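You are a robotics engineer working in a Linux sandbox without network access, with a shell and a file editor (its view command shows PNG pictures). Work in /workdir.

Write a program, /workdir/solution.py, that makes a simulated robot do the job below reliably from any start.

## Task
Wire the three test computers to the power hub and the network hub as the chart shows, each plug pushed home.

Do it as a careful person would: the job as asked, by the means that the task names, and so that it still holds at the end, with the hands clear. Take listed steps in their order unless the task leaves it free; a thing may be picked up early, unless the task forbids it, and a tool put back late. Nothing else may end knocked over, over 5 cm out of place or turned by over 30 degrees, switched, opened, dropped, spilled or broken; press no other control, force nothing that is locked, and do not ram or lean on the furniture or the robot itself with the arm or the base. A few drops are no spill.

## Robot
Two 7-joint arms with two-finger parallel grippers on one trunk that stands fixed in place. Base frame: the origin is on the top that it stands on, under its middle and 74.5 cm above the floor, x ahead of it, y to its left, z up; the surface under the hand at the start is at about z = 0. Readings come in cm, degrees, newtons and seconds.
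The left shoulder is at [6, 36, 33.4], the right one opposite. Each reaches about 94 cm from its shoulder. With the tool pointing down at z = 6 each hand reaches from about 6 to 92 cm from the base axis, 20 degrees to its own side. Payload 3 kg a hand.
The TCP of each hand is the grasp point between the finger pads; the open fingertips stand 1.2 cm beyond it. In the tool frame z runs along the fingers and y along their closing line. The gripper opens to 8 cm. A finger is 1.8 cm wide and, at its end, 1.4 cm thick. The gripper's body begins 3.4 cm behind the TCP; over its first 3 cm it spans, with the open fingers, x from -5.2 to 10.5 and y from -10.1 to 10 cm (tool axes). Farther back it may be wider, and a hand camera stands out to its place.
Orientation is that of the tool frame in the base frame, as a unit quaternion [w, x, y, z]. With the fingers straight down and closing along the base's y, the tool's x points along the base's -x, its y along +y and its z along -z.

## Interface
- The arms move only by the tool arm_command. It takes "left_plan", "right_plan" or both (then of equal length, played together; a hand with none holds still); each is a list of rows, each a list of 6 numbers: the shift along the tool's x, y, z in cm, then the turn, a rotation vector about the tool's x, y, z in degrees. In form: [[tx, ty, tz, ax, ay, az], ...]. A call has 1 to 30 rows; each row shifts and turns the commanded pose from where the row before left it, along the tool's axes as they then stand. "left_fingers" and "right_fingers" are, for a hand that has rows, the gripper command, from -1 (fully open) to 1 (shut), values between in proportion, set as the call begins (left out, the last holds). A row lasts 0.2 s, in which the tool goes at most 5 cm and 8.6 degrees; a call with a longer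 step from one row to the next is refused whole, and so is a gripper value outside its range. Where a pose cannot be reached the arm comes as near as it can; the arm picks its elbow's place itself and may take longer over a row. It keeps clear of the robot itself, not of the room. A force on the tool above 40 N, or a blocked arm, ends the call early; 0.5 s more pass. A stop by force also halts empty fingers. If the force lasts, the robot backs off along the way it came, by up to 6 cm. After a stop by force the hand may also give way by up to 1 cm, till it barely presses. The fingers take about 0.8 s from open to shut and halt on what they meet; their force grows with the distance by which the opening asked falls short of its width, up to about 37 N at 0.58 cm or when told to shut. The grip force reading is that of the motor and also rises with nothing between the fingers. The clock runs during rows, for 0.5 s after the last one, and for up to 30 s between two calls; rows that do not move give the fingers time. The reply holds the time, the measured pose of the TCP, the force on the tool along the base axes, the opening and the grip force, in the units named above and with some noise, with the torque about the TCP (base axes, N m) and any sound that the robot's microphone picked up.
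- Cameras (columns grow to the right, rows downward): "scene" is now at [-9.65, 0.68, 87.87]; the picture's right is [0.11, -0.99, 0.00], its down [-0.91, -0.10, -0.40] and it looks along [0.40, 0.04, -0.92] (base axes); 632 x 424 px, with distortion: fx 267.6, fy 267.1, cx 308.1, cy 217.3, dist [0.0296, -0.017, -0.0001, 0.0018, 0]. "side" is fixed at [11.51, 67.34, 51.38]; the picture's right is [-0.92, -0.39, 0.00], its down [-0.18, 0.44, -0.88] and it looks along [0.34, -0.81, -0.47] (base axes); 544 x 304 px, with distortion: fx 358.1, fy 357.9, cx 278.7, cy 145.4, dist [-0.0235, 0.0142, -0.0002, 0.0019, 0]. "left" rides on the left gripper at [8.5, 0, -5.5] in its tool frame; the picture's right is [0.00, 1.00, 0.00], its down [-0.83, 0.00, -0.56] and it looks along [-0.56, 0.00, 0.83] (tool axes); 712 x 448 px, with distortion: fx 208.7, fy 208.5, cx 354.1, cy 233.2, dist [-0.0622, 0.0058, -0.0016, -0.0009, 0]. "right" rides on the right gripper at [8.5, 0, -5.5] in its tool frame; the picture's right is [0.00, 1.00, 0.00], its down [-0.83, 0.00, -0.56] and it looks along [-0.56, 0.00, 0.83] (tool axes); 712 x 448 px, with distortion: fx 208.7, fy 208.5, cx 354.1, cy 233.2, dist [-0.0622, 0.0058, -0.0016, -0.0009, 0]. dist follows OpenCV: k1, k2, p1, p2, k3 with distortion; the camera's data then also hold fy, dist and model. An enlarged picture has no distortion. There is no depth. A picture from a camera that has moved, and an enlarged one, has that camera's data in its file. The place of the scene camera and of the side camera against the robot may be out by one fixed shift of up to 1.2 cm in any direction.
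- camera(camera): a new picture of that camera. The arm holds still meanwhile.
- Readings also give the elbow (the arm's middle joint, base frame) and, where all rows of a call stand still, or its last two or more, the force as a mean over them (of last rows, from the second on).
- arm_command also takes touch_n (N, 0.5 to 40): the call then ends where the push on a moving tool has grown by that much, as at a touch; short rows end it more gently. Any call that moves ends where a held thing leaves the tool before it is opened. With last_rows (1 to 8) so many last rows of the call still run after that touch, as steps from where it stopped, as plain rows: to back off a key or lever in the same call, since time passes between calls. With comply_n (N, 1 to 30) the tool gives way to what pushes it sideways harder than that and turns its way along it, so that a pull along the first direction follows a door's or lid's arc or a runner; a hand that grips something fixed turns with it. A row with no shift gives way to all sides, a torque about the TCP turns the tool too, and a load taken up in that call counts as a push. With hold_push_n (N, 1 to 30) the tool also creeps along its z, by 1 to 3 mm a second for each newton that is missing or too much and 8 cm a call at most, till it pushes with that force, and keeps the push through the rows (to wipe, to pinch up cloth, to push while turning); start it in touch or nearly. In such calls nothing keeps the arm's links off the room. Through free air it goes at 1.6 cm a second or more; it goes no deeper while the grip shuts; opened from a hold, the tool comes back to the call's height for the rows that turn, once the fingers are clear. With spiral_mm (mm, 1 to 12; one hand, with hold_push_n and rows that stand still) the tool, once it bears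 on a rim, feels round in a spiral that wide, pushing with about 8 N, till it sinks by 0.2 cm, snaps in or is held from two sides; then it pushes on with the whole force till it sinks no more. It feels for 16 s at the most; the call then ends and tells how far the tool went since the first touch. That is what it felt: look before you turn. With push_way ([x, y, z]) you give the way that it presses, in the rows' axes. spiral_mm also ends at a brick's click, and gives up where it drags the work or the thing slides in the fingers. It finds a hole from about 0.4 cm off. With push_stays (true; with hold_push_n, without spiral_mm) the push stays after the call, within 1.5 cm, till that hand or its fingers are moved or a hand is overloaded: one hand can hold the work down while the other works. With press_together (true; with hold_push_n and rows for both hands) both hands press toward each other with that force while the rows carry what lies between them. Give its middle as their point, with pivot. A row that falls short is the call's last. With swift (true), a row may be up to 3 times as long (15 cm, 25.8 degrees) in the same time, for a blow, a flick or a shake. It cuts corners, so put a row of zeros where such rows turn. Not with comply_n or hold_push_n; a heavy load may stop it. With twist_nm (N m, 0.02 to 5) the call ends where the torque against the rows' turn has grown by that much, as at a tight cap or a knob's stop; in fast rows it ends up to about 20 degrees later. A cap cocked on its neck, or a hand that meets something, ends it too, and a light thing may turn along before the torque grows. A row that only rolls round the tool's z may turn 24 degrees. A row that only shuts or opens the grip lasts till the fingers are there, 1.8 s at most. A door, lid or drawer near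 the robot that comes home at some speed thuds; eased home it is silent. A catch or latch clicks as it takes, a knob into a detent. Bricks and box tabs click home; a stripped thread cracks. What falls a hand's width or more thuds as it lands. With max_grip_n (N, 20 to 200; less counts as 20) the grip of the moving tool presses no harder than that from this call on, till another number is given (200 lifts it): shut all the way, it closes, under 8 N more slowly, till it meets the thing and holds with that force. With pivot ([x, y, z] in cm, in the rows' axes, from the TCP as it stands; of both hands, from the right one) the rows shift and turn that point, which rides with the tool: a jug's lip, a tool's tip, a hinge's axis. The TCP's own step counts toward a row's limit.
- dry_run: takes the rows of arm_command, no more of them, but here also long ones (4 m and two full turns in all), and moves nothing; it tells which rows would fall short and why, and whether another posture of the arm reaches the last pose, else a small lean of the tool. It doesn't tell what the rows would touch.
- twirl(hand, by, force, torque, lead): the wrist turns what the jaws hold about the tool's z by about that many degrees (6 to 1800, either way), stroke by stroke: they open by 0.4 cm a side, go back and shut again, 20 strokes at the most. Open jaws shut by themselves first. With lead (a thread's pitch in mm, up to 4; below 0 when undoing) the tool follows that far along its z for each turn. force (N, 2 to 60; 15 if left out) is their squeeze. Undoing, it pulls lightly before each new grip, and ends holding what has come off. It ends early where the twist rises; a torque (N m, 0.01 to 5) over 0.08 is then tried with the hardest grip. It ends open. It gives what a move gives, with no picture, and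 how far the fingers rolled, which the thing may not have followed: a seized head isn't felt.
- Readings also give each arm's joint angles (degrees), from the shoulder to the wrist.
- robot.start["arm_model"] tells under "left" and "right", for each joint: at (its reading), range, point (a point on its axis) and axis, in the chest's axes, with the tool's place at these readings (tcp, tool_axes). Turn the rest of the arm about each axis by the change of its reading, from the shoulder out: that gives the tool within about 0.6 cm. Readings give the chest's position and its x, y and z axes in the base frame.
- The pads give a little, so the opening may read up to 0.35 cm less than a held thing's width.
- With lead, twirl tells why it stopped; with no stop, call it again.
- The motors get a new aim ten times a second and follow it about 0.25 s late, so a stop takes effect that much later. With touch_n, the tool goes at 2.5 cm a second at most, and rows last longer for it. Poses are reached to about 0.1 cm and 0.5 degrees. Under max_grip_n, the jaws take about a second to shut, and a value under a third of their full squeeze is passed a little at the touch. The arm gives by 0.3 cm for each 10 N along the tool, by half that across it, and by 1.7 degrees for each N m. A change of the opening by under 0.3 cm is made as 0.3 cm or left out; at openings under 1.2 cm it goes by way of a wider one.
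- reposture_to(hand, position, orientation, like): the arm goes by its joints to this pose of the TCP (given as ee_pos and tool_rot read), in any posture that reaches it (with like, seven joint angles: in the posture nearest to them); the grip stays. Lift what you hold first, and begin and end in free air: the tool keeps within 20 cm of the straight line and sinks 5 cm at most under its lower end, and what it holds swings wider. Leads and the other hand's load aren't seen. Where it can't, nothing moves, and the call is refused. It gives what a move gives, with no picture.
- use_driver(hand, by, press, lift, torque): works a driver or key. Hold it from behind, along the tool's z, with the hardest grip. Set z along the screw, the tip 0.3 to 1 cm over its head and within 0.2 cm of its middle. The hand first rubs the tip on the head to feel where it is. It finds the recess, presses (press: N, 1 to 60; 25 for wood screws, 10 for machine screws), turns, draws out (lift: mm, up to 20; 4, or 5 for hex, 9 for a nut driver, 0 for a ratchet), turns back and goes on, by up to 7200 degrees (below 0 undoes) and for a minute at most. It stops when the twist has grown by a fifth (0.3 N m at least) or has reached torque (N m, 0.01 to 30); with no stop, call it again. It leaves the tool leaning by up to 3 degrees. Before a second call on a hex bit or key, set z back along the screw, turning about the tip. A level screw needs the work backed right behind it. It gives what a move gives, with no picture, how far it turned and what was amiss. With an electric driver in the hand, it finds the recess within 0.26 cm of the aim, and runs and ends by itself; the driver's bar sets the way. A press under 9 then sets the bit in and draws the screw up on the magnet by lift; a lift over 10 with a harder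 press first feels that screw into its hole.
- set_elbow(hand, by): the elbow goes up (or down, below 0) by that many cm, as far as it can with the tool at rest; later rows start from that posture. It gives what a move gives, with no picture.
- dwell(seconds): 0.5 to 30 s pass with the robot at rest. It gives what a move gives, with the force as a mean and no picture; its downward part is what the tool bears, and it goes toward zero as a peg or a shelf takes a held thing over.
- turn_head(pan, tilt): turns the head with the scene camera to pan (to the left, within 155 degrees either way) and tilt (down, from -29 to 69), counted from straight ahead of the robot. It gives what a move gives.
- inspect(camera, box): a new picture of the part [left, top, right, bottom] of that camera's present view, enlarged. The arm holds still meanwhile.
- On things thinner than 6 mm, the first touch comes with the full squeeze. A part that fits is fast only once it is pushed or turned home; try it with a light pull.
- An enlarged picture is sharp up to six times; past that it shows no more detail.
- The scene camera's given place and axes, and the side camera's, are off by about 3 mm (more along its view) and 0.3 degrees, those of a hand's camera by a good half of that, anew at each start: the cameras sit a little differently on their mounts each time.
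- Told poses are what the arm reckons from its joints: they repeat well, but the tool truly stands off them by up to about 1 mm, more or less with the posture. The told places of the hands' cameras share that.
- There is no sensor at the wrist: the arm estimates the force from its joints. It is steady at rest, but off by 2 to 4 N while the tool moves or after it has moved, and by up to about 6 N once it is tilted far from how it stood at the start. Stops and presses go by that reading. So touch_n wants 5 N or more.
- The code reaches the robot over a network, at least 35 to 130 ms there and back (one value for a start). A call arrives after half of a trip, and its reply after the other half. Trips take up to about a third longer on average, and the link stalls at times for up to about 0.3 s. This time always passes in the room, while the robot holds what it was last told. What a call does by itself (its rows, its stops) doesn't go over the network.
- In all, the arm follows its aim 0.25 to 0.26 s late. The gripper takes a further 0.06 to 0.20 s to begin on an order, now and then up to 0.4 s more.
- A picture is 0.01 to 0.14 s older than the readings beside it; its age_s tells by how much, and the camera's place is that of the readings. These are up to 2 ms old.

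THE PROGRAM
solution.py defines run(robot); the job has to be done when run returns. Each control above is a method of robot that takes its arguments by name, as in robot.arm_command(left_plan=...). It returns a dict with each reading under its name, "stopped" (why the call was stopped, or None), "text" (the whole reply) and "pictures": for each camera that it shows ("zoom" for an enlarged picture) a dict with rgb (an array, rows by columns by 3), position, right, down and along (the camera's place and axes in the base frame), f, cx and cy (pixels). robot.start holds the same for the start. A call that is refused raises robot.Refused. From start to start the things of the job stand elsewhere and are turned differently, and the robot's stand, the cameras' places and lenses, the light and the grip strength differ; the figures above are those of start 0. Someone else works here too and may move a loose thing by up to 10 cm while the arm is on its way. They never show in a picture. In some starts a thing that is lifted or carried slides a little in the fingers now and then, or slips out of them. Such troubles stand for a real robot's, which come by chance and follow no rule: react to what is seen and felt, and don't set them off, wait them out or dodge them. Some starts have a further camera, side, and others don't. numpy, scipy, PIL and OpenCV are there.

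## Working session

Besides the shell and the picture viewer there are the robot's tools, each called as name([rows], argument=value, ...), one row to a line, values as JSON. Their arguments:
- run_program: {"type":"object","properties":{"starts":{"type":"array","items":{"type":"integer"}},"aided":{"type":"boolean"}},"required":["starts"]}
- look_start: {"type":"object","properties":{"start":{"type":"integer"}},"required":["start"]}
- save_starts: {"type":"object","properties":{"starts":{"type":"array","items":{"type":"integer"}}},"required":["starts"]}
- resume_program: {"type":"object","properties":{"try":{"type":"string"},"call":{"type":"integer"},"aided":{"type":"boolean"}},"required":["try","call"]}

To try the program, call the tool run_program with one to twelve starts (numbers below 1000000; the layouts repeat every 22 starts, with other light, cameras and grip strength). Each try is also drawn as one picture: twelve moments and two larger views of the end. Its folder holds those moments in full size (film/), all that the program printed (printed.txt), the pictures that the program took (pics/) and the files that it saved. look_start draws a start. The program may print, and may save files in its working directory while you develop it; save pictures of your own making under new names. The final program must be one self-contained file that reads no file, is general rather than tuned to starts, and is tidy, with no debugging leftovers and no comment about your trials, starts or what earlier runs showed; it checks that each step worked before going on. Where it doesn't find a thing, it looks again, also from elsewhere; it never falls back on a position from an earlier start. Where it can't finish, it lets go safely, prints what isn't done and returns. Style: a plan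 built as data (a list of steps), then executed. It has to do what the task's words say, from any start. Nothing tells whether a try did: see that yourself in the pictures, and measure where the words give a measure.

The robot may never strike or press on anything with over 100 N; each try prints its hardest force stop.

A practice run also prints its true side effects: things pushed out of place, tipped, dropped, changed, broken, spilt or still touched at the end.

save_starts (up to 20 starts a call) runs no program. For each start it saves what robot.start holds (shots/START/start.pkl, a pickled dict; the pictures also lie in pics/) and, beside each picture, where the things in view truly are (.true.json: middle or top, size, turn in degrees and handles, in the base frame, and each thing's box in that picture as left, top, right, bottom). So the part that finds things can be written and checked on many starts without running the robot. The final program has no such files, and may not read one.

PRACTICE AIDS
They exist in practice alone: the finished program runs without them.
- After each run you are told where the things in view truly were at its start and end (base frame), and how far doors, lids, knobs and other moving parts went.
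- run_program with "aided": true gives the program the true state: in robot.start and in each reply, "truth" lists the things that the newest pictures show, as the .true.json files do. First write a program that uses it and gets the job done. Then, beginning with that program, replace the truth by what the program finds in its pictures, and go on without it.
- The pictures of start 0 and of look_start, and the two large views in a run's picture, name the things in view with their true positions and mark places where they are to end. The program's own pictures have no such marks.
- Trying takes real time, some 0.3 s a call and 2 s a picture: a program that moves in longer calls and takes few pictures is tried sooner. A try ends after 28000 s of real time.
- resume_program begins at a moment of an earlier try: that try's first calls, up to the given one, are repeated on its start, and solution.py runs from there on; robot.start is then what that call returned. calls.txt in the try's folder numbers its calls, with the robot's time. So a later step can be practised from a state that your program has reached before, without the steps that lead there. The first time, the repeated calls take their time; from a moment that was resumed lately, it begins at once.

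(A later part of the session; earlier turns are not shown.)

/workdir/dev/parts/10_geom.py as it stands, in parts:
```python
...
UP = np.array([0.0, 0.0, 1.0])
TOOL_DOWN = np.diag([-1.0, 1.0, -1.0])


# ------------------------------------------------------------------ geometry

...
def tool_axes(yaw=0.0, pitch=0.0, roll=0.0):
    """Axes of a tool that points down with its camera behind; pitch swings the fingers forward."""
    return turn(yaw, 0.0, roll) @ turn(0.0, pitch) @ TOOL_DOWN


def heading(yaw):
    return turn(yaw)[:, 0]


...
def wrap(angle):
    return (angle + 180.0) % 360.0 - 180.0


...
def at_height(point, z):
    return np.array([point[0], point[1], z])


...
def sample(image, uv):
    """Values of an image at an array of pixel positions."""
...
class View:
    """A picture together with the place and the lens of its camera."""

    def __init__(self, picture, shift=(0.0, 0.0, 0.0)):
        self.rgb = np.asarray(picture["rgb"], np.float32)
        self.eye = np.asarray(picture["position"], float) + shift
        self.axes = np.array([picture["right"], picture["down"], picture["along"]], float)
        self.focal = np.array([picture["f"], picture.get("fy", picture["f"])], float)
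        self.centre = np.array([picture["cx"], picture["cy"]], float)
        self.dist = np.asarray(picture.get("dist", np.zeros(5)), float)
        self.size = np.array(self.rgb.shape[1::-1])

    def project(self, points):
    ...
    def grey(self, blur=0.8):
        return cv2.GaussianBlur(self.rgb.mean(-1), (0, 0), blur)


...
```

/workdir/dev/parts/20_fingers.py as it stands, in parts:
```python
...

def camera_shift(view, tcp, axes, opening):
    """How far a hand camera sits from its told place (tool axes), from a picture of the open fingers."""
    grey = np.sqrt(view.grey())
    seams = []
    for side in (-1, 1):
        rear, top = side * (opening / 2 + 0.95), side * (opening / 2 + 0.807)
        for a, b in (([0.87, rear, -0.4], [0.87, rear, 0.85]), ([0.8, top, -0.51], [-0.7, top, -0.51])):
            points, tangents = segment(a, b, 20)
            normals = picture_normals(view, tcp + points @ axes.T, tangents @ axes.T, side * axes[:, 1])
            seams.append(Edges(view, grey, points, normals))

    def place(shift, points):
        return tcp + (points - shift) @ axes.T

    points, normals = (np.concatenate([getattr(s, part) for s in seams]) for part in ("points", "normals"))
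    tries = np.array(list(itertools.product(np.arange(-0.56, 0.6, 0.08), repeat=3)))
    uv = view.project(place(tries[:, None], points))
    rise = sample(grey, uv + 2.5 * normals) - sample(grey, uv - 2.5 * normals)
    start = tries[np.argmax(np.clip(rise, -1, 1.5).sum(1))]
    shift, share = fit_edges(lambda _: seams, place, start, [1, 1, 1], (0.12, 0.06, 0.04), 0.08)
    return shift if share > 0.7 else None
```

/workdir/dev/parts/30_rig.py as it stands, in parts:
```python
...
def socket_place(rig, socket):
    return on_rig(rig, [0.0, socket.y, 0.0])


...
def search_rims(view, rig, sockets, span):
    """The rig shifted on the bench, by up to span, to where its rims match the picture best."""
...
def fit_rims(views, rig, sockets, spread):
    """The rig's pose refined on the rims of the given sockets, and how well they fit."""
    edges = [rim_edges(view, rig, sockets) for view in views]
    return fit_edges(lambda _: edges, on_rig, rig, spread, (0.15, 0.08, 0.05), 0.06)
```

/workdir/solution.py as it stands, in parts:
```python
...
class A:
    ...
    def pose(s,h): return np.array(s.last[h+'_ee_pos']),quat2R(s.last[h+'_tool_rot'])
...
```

View /workdir/tmp/a.png

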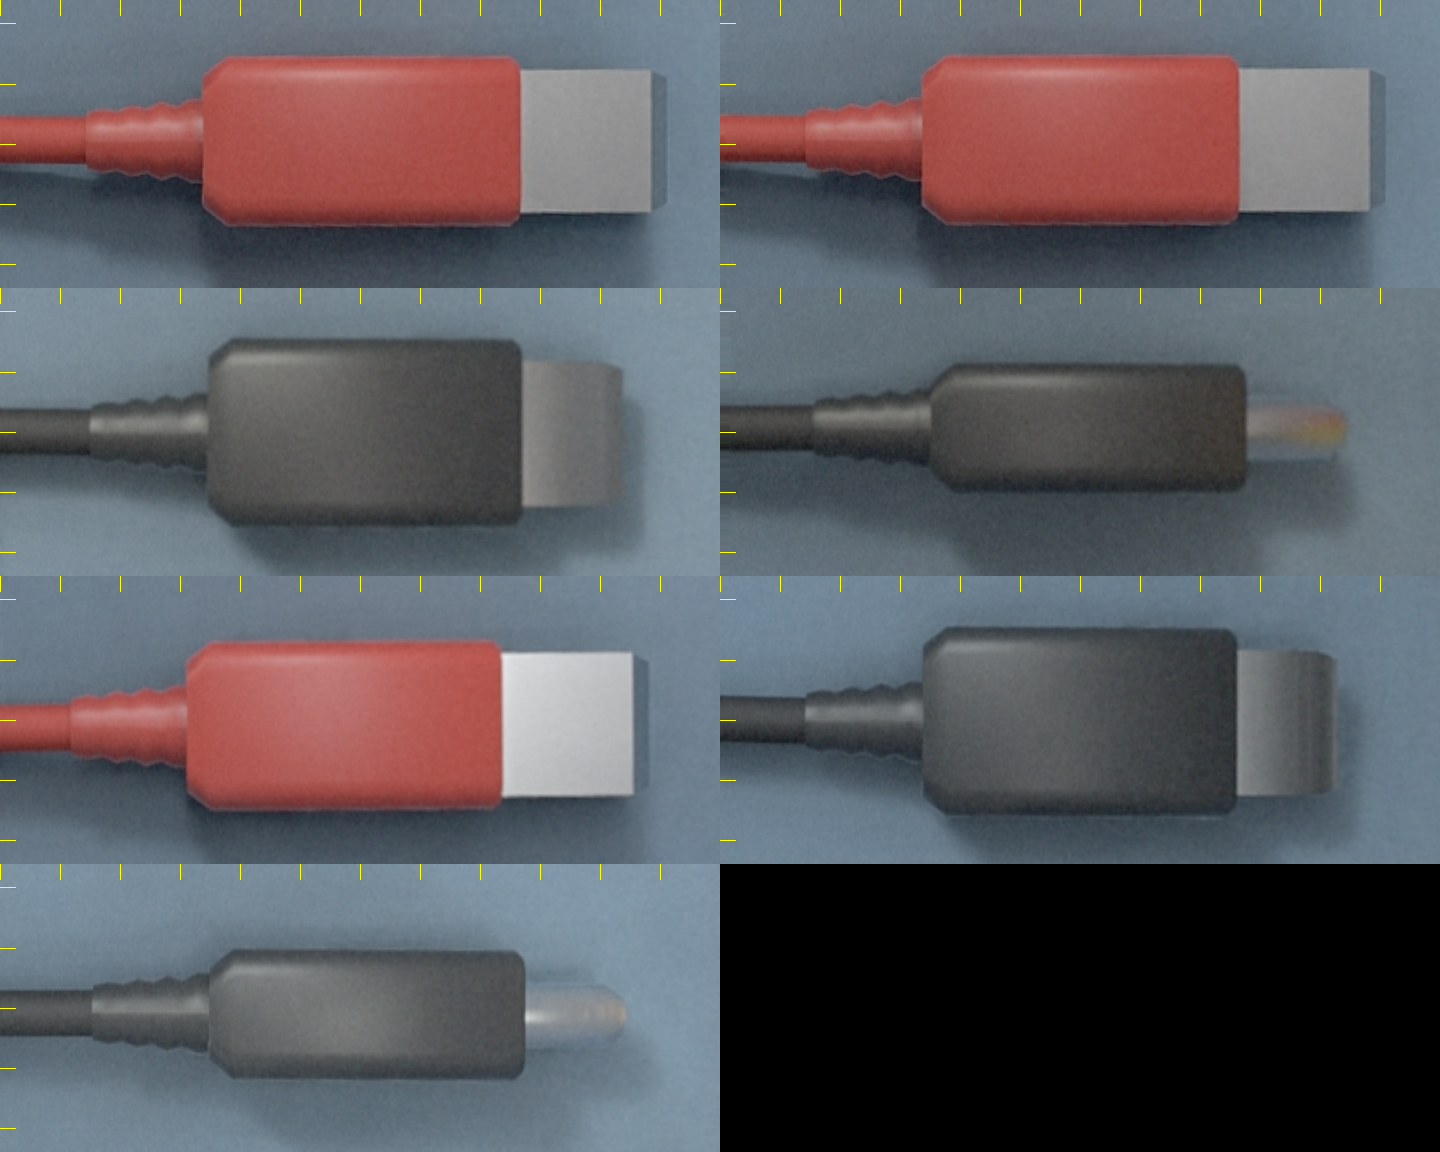

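```bash
cd /workdir; python3 - <<'E'
import re
p='dev/parts/10_geom.py';s=open(p).read()
s=s.replace('''    def __init__(self, picture, shift=(0.0, 0.0, 0.0)):
        self.rgb = np.asarray(picture["rgb"], np.float32)
        self.eye = np.asarray(picture["position"], float) + shift
        self.axes = np.array([picture["right"], picture["down"], picture["along"]], float)
''','''    def __init__(self, picture, shift=(0.0, 0.0, 0.0)):
        self.rgb = np.asarray(picture["rgb"], np.float32)
        self.axes = np.array([picture["right"], picture["down"], picture["along"]], float)
        self.tool = self.axes.T @ CAMERA_AXES
        self.tcp = np.asarray(picture["position"], float) - self.tool @ CAMERA_PLACE
        self.eye = np.asarray(picture["position"], float) + self.tool @ shift
''')
s=s.replace('''    """A picture together with the place and the lens of its camera."""
''','''    """A picture with the place and the lens of its camera; of a hand camera, also with the tool's pose."""
''')
s=s.replace('''TOOL_DOWN = np.diag([-1.0, 1.0, -1.0])
''','''TOOL_DOWN = np.diag([-1.0, 1.0, -1.0])
CAMERA_PLACE = np.array([8.5, 0.0, -5.5])
CAMERA_AXES = np.array([[0.0, 1.0, 0.0], [-0.8266, 0.0, -0.5628], [-0.5628, 0.0, 0.8266]])
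''')
open(p,'w').write(s)
p='dev/parts/20_fingers.py';s=open(p).read()
s=s.replace('def camera_shift(view, tcp, axes, opening):','def camera_shift(view, opening):').replace('''    grey = np.sqrt(view.grey())
''','''    tcp, axes, grey = view.tcp, view.tool, np.sqrt(view.grey())
''')
open(p,'w').write(s)
E
cat > dev/parts/70_hand.py <<'E'

# ------------------------------------------------------------------ the hands

STILL = [0.0] * 6


class Hand:
    """One arm: keeps the pose it was last told, moves it along straight lines and takes its pictures."""

    def __init__(self, robot, name):
        self.robot, self.name = robot, name
        self.side = 1.0 if name == "left" else -1.0
        self.shoulder = (np.array(robot.start["chest position"], float)
                         + np.array(robot.start["arm_model"][name]["point"][1]) @ robot.start["chest axes"])
        self.lens = robot.start["pictures"][name]
        self.shift = np.zeros(3)
        self.read(robot.start)
        self.aim, self.aim_axes = self.tcp, self.axes

    def read(self, reply):
        w, x, y, z = reply[f"{self.name}_tool_rot"]
        self.tcp = np.array(reply[f"{self.name}_ee_pos"], float)
        self.axes = Rotation.from_quat([x, y, z, w]).as_matrix()
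        self.force = np.array(reply.get(f"{self.name}_mean force") or reply[f"{self.name}_wrist_force"], float)
        self.opening = float(reply[f"{self.name}_grip_width"])
        self.elbow = np.array(reply[f"{self.name}_elbow"], float)
        self.joints = np.array(reply[f"{self.name}_joint angles"], float)
        self.stopped = reply.get("stopped")
        self.heard = str(reply.get("heard") or "")

    def rows_through(self, poses, stride):
        rows, place, axes = [], self.aim, self.aim_axes
        for goal, goal_axes in poses:
            spin = Rotation.from_matrix(axes.T @ goal_axes).as_rotvec(degrees=True)
            count = int(np.ceil(max(np.linalg.norm(goal - place) / stride, np.linalg.norm(spin) / 8.0, 1e-6)))
            for _ in range(count):
                rows.append([float(v) for v in (*(axes.T @ (goal - place) / count), *(spin / count))])
                axes = axes @ Rotation.from_rotvec(spin / count, degrees=True).as_matrix()
            place = goal
        return rows

    def command(self, rows, opening=None, **options):
        if opening is not None:
            options[f"{self.name}_fingers"] = float(np.clip(1 - opening / 4, -1, 1))
        self.read(self.robot.arm_command(**{f"{self.name}_plan": rows}, **options))

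    def follow(self, poses, stride=4.0, rest=0, opening=None, slack=0.25, **options):
        """Goes through (place, axes) poses in straight lines and tells whether it got to the last."""
        poses = [(np.asarray(place, float), axes) for place, axes in poses]
        rows = self.rows_through(poses, stride) + [STILL] * rest
        for first in range(0, len(rows), 30):
            self.command(rows[first:first + 30], opening, **options)
            if self.stopped:
                break
        self.aim, self.aim_axes = poses[-1]
        off = np.linalg.norm(self.tcp - self.aim)
        skew = np.degrees(Rotation.from_matrix(self.axes.T @ self.aim_axes).magnitude())
        if self.stopped or off > slack or skew > 6 * slack:
            self.aim, self.aim_axes = self.tcp, self.axes
        return not self.stopped and off < slack + 0.5 and skew < 4.0

    def move(self, place, axes=None, **options):
        return self.follow([(place, self.aim_axes if axes is None else axes)], **options)

    def set_fingers(self, opening, **options):
        self.command([STILL] * 3, opening, **options)

    def look(self, point=None, zoom=1.0):
        """A picture of the hand's camera: the whole view, or enlarged round a point."""
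        if point is None:
            return View(self.robot.camera(camera=self.name)["pictures"][self.name], self.shift)
        right, down, along = CAMERA_AXES @ self.axes.T
        whole = View({**self.lens, "position": self.tcp + self.axes @ CAMERA_PLACE,
                      "right": right, "down": down, "along": along}, self.shift)
        return View(enlarge(self.robot, self.name, whole, point, zoom), self.shift)


def enlarge(robot, camera, whole, point, zoom):
    half = whole.size / zoom / 2
    middle = np.clip(whole.project(point), half, whole.size - half)
    box = [int(round(v)) for v in (*(middle - half), *(middle + half))]
    return robot.inspect(camera=camera, box=box)["pictures"]["zoom"]

E
cat > dev/exp1.py <<'E'
LOG=open('log.txt','w')
def log(*a): print(*[np.round(x,2) if isinstance(x,(np.ndarray,float)) else x for x in a],file=LOG,flush=True)
class Spy:
    def __init__(s,r): s.r=r;s.start=r.start;s.Refused=r.Refused;s.truth=None
    def __getattr__(s,n):
        def f(**k):
            o=getattr(s.r,n)(**k)
            if 'truth' in o: s.truth=o['truth']
            if o.get('stopped'): log('   STOP',o['stopped'])
            if o.get('heard'): log('   heard',o['heard'])
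            return o
        return f
TIP={'flat':.9,'round':.95,'patch':1.3};HH={'flat':.45,'round':.55,'patch':.6};WW={'flat':1.55,'round':1.1,'patch':1.4}
def run(robot):
    robot=Spy(robot)
    H={n:Hand(robot,n) for n in('left','right')}
    v=View(robot.start['pictures']['scene'])
    X,Y=np.meshgrid(np.arange(60,30,-.25),np.arange(25,-50,-.25),indexing='ij')
    hsv=cv2.cvtColor(sample(v.rgb,v.project(np.stack([X,Y,0*X+6.2],-1))).astype(np.uint8),cv2.COLOR_RGB2HSV).astype(int)
    m=((abs(hsv[...,0]-25)<8)&(hsv[...,1]>130)).astype(np.uint8)
    m=cv2.morphologyEx(cv2.morphologyEx(m,cv2.MORPH_CLOSE,np.ones((7,7))),cv2.MORPH_OPEN,np.ones((11,11)))
    n,l,st,ce=cv2.connectedComponentsWithStats(m);k=1+np.argmax(st[1:,4])
    rig0=np.array([60-ce[k][1]*.25-3.5,25-ce[k][0]*.25-0.3,4.1,0]);xf,y0=rig0[:2]
    park={'left':[42,max(y0+45,25),35],'right':[45,min(y0-32,-38),35]}
    for n in H: H[n].move(park[n],tool_axes())
    rigs={}
    def prep(h):
        dy=12*h.side
        h.move([xf-3,y0+dy,20],tool_axes());h.move([xf-3,y0+dy,9],rest=1)
        v=h.look([xf,y0+dy,4.6],2.5);h.shift=camera_shift(v,h.opening)
        v=h.look([xf,y0+dy,4.6],2.5)
        so=[k for k in SOCKETS.values() if abs(k.y-dy)<7]
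        rigs[h.name]=fit_rims([v],search_rims(v,rig0,so,1.5),so,[1,1,1,.01])[0];log(h.shift,rigs[h.name])
    def over(h,tag):
        h.move(at_height(h.aim,14))
        h.move([xf-8,y0+8*h.side,22],tool_axes(0,-30));v=h.look([xf-12,y0+8*h.side,0],1.4)
        cv2.imwrite(f'o_{tag}.png',v.rgb[::-1,::-1,::-1])
        t=robot.truth;return t['things'] if isinstance(t,dict) else t
    def do(h,t,so):
        kind=so.kind;yaw=wrap(t['yaw']+90);log(so.name,t['centre'],yaw,t['tilt'],t['foot_top_z'])
        if abs(yaw)>80: yaw=wrap(yaw+180) if abs(yaw)>130 else yaw
        c=np.array(t['centre'])-heading(yaw)*((TIP[kind]-1.0)/2+0.15)
        R=tool_axes(yaw)
        h.follow([(at_height(c,12),R),(at_height(c,4),R)],opening=WW[kind]+1)
        ok=h.move(at_height(c,1.35),stride=1,touch_n=12);log('  down',ok,h.tcp,h.force)
        h.set_fingers(0);log('  w',h.opening)
        z=h.tcp[2]-HH[kind]
        S=socket_place(rigs[h.name],so)+[-1.45,0,z];R0=tool_axes()
        h.move(at_height(h.aim,7),stride=2)
        h.follow([(S+[-5,0,2.5],R0),(S+[-TIP[kind]-2.5,0,0],R0)],stride=2,rest=2);log('  pre',h.tcp-S,h.force,h.opening)
        h.look(h.tcp+[0.8,0,-0.3],5)
        for d in (-TIP[kind]-0.2,-0.6,-0.3,0,0.2,0.4):
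            h.move(S+[d,0,0],R0,stride=0.3,rest=2,slack=2);log('  push',d,h.tcp-S,h.force)
        h.move(S+[-0.2,0,0],R0,stride=0.3,rest=2,slack=2);log('  pull',h.tcp-S,h.force)
        h.move(S+[0.2,0,0],R0,stride=0.3,rest=2,slack=2);log('  push',h.tcp-S,h.force)
        h.look(h.tcp+[0.8,0,-0.3],5)
        h.move(S,R0,slack=2);h.set_fingers(WW[kind]+0.6);h.move(S+[-0.3,0,4],R0)
    h=H['left'];prep(h)
    T=over(h,'00')
    k=0
    for i,(a,b) in enumerate([('POWER 1','red 5 V'),('POWER 2','yellow 5 V'),('POWER 3','blue 5 V')]):
        pw=[j for j,t in enumerate(T) if t['name']=='power lead']
        for kind,so in (('flat',a),('round',b)):
            c=[t for t in T if t['name'].startswith(kind) and t['centre'][2]<3]
            if kind=='flat': t=max(c,key=lambda t:t['centre'][1])
            else:
                j=[j for j,t in enumerate(T) if t['name'].startswith('flat') and t['centre'][2]>3 and T[j+1]['centre'][2]<3]
                if not j: log('lost',[(t['name'],t['centre']) for t in T]);continue
                t=T[j[0]+1]
            do(h,t,SOCKETS[so]);k+=1;T=over(h,'%02d'%k)
    h.move(at_height(h.aim,30),tool_axes());h.move(park['left'])
    h=H['right'];prep(h);T=over(h,'%02db'%k)
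    for col,a,b in [('red','red NET','NETWORK 1'),('blue','blue NET','NETWORK 3'),('yellow','yellow NET','NETWORK 2')]:
        for so,f in ((b,min),(a,max)):
            c=[t for t in T if t['name']==col+' patch plug' and t['centre'][2]<3]
            if not c: log('none',col);continue
            do(h,f(c,key=lambda t:t['centre'][1]),SOCKETS[so]);k+=1;T=over(h,'%02d'%k)
E
cat dev/parts/*.py dev/exp1.py > solution.py
```

```text
(no output)
```

run_program(starts=[2,13], aided=true)

```text
start 2: the program ran to its end; ended at 304 s after 228 calls; force stops 2, the hardest at 40 N; side effects: none; picture: runs/008_start2/film.png
truly, at the start (base frame, cm): power lead middle [23.8, 25.7, 0.3]; flat power plug middle [33.7, 24.2, 0.5], turned -112.0 degrees; round power plug middle [32.0, 19.9, 0.6], turned -112.0 degrees; power lead middle [24.3, 8.5, 0.3]; flat power plug middle [33.5, 12.6, 0.5], turned -79.0 degrees; round power plug middle [34.4, 8.1, 0.6], turned -79.0 degrees; power lead middle [21.6, -4.6, 0.3]; flat power plug middle [30.0, 1.0, 0.5], turned -69.0 degrees; round power plug middle [31.6, -3.3, 0.6], turned -70.0 degrees; red patch lead middle [25.2, -18.8, 0.3]; red patch plug middle [35.6, -18.3, 0.6], turned -101.0 degrees; red patch plug middle [34.7, -22.8, 0.6], turned -101.0 degrees; yellow patch lead middle [24.8, -32.7, 0.3]; yellow patch plug middle [35.1, -33.4, 0.6], turned -107.0 degrees; yellow patch plug middle [33.7, -37.8, 0.6], turned -107.0 degrees; blue patch lead middle [23.1, -12.4, 0.3]
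truly, at the end (base frame, cm): power lead middle [29.7, 12.9, 3.3]; flat power plug middle [38.9, 14.7, 4.3], turned -92.0 degrees; round power plug middle [35.0, 19.9, 0.7], turned -23.0 degrees; power lead middle [27.7, 10.4, 1.2]; flat power plug middle [39.1, 11.3, 4.1], turned -92.0 degrees; round power plug middle [34.7, 7.9, 0.6], turned -73.0 degrees; power lead middle [27.6, 6.9, 1.5]; flat power plug middle [39.1, 7.8, 4.2], turned -90.0 degrees; round power plug middle [32.5, -2.6, 0.6], turned -130.0 degrees; red patch lead middle [31.0, -11.3, 2.3]; red patch plug middle [39.2, -0.8, 4.2], turned -90.0 degrees; red patch plug middle [39.3, -21.8, 4.1], turned -89.0 degrees; yellow patch lead middle [29.4, -25.1, 1.2]; yellow patch plug middle [34.9, -32.9, 0.6], turned -148.0 degrees; yellow patch plug middle [39.3, -25.2, 4.1], turned -90.0 degrees; blue patch lead middle [23.1, -12.4, 0.3]
[ WARN:0@14.989] global loadsave.cpp:1063 imwrite_ Unsupported depth image for selected encoder is fallbacked to CV_8U.

start 13: the program ran to its end; ended at 261 s after 207 calls; force stops 1, the hardest at 40 N; side effects: none; picture: runs/008_start13/film.png
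truly, at the start (base frame, cm): power lead middle [25.9, 8.6, 0.3]; flat power plug middle [33.6, 15.2, 0.5], turned -63.0 degrees; round power plug middle [35.7, 11.1, 0.6], turned -63.0 degrees; power lead middle [28.0, -1.1, 0.3]; flat power plug middle [36.4, 4.4, 0.5], turned -70.0 degrees; round power plug middle [38.0, 0.1, 0.6], turned -70.0 degrees; power lead middle [28.2, -8.6, 0.3]; flat power plug middle [37.6, -5.0, 0.5], turned -82.0 degrees; round power plug middle [38.2, -9.5, 0.6], turned -82.0 degrees; red patch lead middle [30.4, -27.2, 0.3]; red patch plug middle [39.8, -23.0, 0.6], turned -79.0 degrees; red patch plug middle [40.7, -27.5, 0.6], turned -79.0 degrees; yellow patch lead middle [23.4, -37.4, 0.3]; yellow patch plug middle [33.4, -34.9, 0.6], turned -89.0 degrees; yellow patch plug middle [33.5, -39.5, 0.6], turned -89.0 degrees; blue patch lead middle [28.7, -19.1, 0.3]
truly, at the end (base frame, cm): power lead middle [34.2, 6.7, 0.3]; flat power plug middle [43.4, 9.7, 0.5], turned -81.0 degrees; round power plug middle [41.6, 12.3, 0.6], turned -38.0 degrees; power lead middle [31.2, 5.8, 0.4]; flat power plug middle [42.3, 4.6, 0.5], turned -108.0 degrees; round power plug middle [38.4, 0.5, 0.6], turned -95.0 degrees; power lead middle [28.2, -8.6, 0.3]; flat power plug middle [37.6, -5.0, 0.5], turned -82.0 degrees; round power plug middle [38.2, -9.5, 0.6], turned -82.0 degrees; red patch lead middle [36.0, -16.2, 2.6]; red patch plug middle [44.4, -5.8, 4.2], turned -90.0 degrees; red patch plug middle [44.3, -26.8, 4.2], turned -91.0 degrees; yellow patch lead middle [35.1, -27.3, 1.2]; yellow patch plug middle [36.7, -36.1, 0.6], turned 178.0 degrees; yellow patch plug middle [44.4, -30.2, 4.2], turned -90.0 degrees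; blue patch lead middle [28.7, -19.1, 0.3]
[ WARN:0@14.748] global loadsave.cpp:1063 imwrite_ Unsupported depth image for selected encoder is fallbacked to CV_8U.
```

```bash
cd /workdir && ls && ls dev dev/parts runs && cat runs/008_start2/log.txt | head -120
```

```text
dev
pics
runs
shots
solution.py
start0
tmp
dev:
base.py
exp1.py
kin.py
parts
t.py
u.py

dev/parts:
10_geom.py
20_fingers.py
30_rig.py
70_hand.py

runs:
003_start0
004_start0
005_start0
006_start0
007_start0
007_start12
007_start5
008_start13
008_start2
[ 0.01 -0.07  0.38] [40.45 -6.99  4.14 -0.  ]
POWER 1 [33.7, 24.2, 0.5] -22.0 90 [0.0, 0.9]
  down True [33.63 24.18  1.35] [-0.8 -1.  -0.9]
  w 1.5
  pre [-3.47  0.06 -0.04] [-0.14 -0.56 -1.15] 1.5
  push -1.1 [-1.16 -0.01 -0.01] [-0.25 -0.25 -0.34]
  push -0.6 [-0.73  0.06  0.04] [-4.68 -0.56  3.65]
  push -0.3 [-0.61  0.02  0.04] [-9.53  1.26  7.07]
  push 0 [-0.39 -0.01  0.03] [-14.24   1.06   6.91]
   heard snap
  push 0.2 [-0.01  0.02  0.06] [-9.94  0.25  5.29]
  push 0.4 [0.06 0.01 0.05] [-12.63  -0.08   6.53]
  pull [0.05 0.01 0.04] [2.55 1.08 1.46]
  push [0.05 0.01 0.04] [-5.44  0.69  4.4 ]
red 5 V [33.8, 19.5, 0.6] 73.0 87 [0.0, 1.3]
   STOP stopped in row 3 (left hand): the force on the tool changed by as much as was asked; the commanded pose now lies on the row's line, as far along as the tool got
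  down False [33.82 19.32  2.72] [-1.   0.5  1.6]
  w 0.0
  pre [-3.55  0.02 -0.14] [-0.94  0.64  1.17] 0.0
  push -1.15 [-1.25  0.01 -0.18] [0.24 0.98 0.91]
  push -0.6 [-0.74  0.02 -0.17] [ 0.07  0.25 -0.12]
  push -0.3 [-0.46  0.   -0.17] [-0.1  -0.18  0.29]
  push 0 [-0.12  0.01 -0.16] [0.02 0.11 0.78]
  push 0.2 [ 0.09  0.02 -0.17] [ 0.12 -0.02 -0.05]
  push 0.4 [ 0.29 -0.05 -0.17] [0.75 0.25 0.02]
  pull [-0.28 -0.05 -0.16] [ 0.54 -0.32  0.31]
  push [ 0.1  -0.02 -0.17] [ 0.47 -0.08 -0.5 ]
POWER 2 [33.5, 12.6, 0.5] 11.0 90 [0.0, 0.9]
  down True [33.55 12.66  1.79] [ 1.9 -1.4  8.3]
  w 1.5
  pre [-3.44  0.02 -0.05] [-0.25  0.89 -1.03] 1.47
  push -1.1 [-1.12  0.02 -0.03] [-1.11  1.07 -1.03]
  push -0.6 [-0.66  0.05 -0.11] [-2.69  0.89 -2.7 ]
  push -0.3 [-0.49 -0.01 -0.1 ] [-7.63  1.68 -2.07]
  push 0 [-0.29  0.01 -0.11] [-11.91   0.5   -1.26]
  push 0.2 [-0.26  0.03 -0.12] [-15.87   0.98  -0.23]
   heard snap
  push 0.4 [ 0.14 -0.01 -0.1 ] [-10.2    1.44  -1.9 ]
  pull [ 0.13 -0.01 -0.11] [ 5.62  1.22 -6.75]
  push [ 0.13 -0.01 -0.1 ] [-4.91  1.13 -2.9 ]
yellow 5 V [35.0, 19.9, 0.7] 68.0 82 [-0.1, 1.6]
   STOP stopped in row 3 (left hand): the force on the tool changed by as much as was asked; the commanded pose now lies on the row's line, as far along as the tool got
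  down False [35.08 19.77  2.7 ] [-0.2 -0.3 -1.1]
  w 0.0
  pre [-3.46  0.03 -0.08] [-0.59 -0.05  0.27] 0.0
  push -1.15 [-1.14  0.08 -0.06] [-0.71  0.49  0.79]
  push -0.6 [-0.64 -0.03 -0.04] [-1.35  0.57  0.65]
  push -0.3 [-0.34 -0.01 -0.04] [-1.3   0.57  0.29]
  push 0 [-0.03  0.02 -0.05] [-0.9   0.28  0.06]
  push 0.2 [ 0.18  0.03 -0.07] [-0.53  0.74  0.06]
  push 0.4 [ 0.41  0.05 -0.04] [-0.37 -0.22  0.19]
  pull [-0.17  0.   -0.04] [-0.38 -1.06 -0.1 ]
  push [ 0.21  0.02 -0.06] [-0.28 -0.94 -0.75]
POWER 3 [30.0, 1.0, 0.5] 21.0 90 [0.0, 0.9]
  down True [29.86  0.98  1.28] [-0.8 -0.3  1.5]
  w 1.5
  pre [-3.4  0.1 -0. ] [ 0.34  0.1  -1.03] 1.5
  push -1.1 [-1.11  0.01 -0.04] [ 0.47 -0.43 -0.8 ]
  push -0.6 [-0.7   0.07  0.04] [-3.53 -1.19  2.98]
  push -0.3 [-0.61  0.05  0.05] [-8.98 -1.22  5.44]
  push 0 [-0.41  0.03  0.06] [-11.98  -0.88   5.76]
  push 0.2 [-0.33  0.02  0.06] [-15.53  -0.68   6.86]
   heard snap
  push 0.4 [0.07 0.02 0.07] [-10.8   -0.26   4.93]
  pull [0.06 0.01 0.07] [ 4.66 -0.22  0.71]
  push [0.06 0.02 0.07] [-3.9   0.09  3.42]
blue 5 V [35.0, 19.9, 0.7] 67.0 82 [-0.1, 1.6]
   STOP stopped in row 3 (left hand): the force on the tool passed its limit at 40 N (the readings are from after the stop); the commanded pose is now the measured one
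  down False [34.95 19.78  2.78] [ 0.   0.6 -0.6]
  w 0.0
  pre [-3.38 -0.02  0.04] [ 0.05 -0.33  1.03] 0.0
  push -1.15 [-1.06  0.    0.03] [-0.81 -0.82  0.56]
  push -0.6 [-0.48  0.04  0.02] [-0.71 -0.31  0.77]
  push -0.3 [-0.26  0.05  0.05] [-0.8  -0.19  0.64]
  push 0 [0.1  0.05 0.06] [-0.31  0.09  0.48]
  push 0.2 [0.3  0.03 0.04] [-0.56  0.08  0.08]
  push 0.4 [ 0.48 -0.01  0.05] [-0.71 -0.11 -0.34]
  pull [-0.1  -0.01  0.03] [-0.51 -0.29 -0.26]
  push [ 0.25 -0.04  0.02] [-1.06 -0.51  0.12]
[ 0.22 -0.03  0.11] [40.44 -6.97  4.14 -0.  ]
NETWORK 1 [34.7, -22.8, 0.6] -11.0 90 [0.0, 1.2]
  down True [ 34.41 -22.73   1.37] [ 1.1 -1.1  0.1]
  w 1.31
  pre [-3.85 -0.01 -0.01] [ 0.2   1.03 -0.83] 1.31
  push -1.5 [-1.51  0.02 -0.01] [ 1.92  0.01 -0.36]
  push -0.6 [-0.74 -0.01 -0.  ] [-3.12 -0.56  1.99]
  push -0.3 [-0.55 -0.    0.01] [-6.37  0.73  3.22]
  push 0 [-0.45 -0.    0.03] [-10.98   0.25   5.71]
  push 0.2 [-0.32 -0.01  0.03] [-13.81  -0.88   5.97]
   heard snap
  push 0.4 [ 0.06 -0.    0.02] [-11.41  -1.41   4.79]
  pull [0.05 0.01 0.01] [ 5.97 -0.09 -1.41]
  push [ 0.05 -0.    0.02] [-2.3  -0.7   1.36]
red NET [35.6, -18.3, 0.6] -10.0 90 [0.0, 1.2]
   STOP stopped in row 3 (right hand): the force on the tool changed by as much as was asked; the commanded pose now lies on the row's line, as far along as the tool got
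  down False [ 35.37 -18.21   1.71] [1.6 0.9 1. ]
  w 1.31
  pre [-3.84 -0.05 -0.13] [ 0.96 -0.97 -0.59] 1.31
  push -1.5 [-1.54 -0.02 -0.12] [ 1.73 -2.71 -1.38]
  push -0.6 [-0.78  0.01 -0.02] [-5.38 -3.56  3.5 ]
  push -0.3 [-0.5  -0.01 -0.02] [-7.65 -1.78  4.44]
  push 0 [-0.39 -0.01  0.02] [-10.78  -2.32   5.77]
  push 0.2 [-0.34 -0.01  0.01] [-13.92  -2.49   6.15]
   heard snap
  push 0.4 [-0.05 -0.    0.01] [-10.59  -0.84   5.62]
  pull [-0.05  0.01 -0.  ] [5.37 0.77 1.53]
  push [-0.05 -0.   -0.  ] [-5.06  0.66  4.71]
none blue
none blue
NETWORK 2 [33.7, -37.8, 0.6] -17.0 90 [0.0, 1.2]
  down True [ 33.38 -37.73   1.28] [ 2.1  1.  -0.7]
  w 1.31
  pre [-3.84 -0.04 -0.08] [-0.58 -0.36 -0.44] 1.31
  push -1.5 [-1.54 -0.06 -0.08] [ 0.89 -1.98 -1.51]
  push -0.6 [-0.73 -0.04 -0.04] [-3.71 -0.98  1.  ]
  push -0.3 [-0.56 -0.01 -0.03] [-8.95 -0.8   6.25]
  push 0 [-0.46 -0.03 -0.03] [-14.3    1.52   7.73]
  push 0.2 [-0.41 -0.03 -0.03] [-17.66  -0.66   8.45]
  push 0.4 [-0.13 -0.03 -0.03] [-15.52   1.92   7.74]
   heard snap
```

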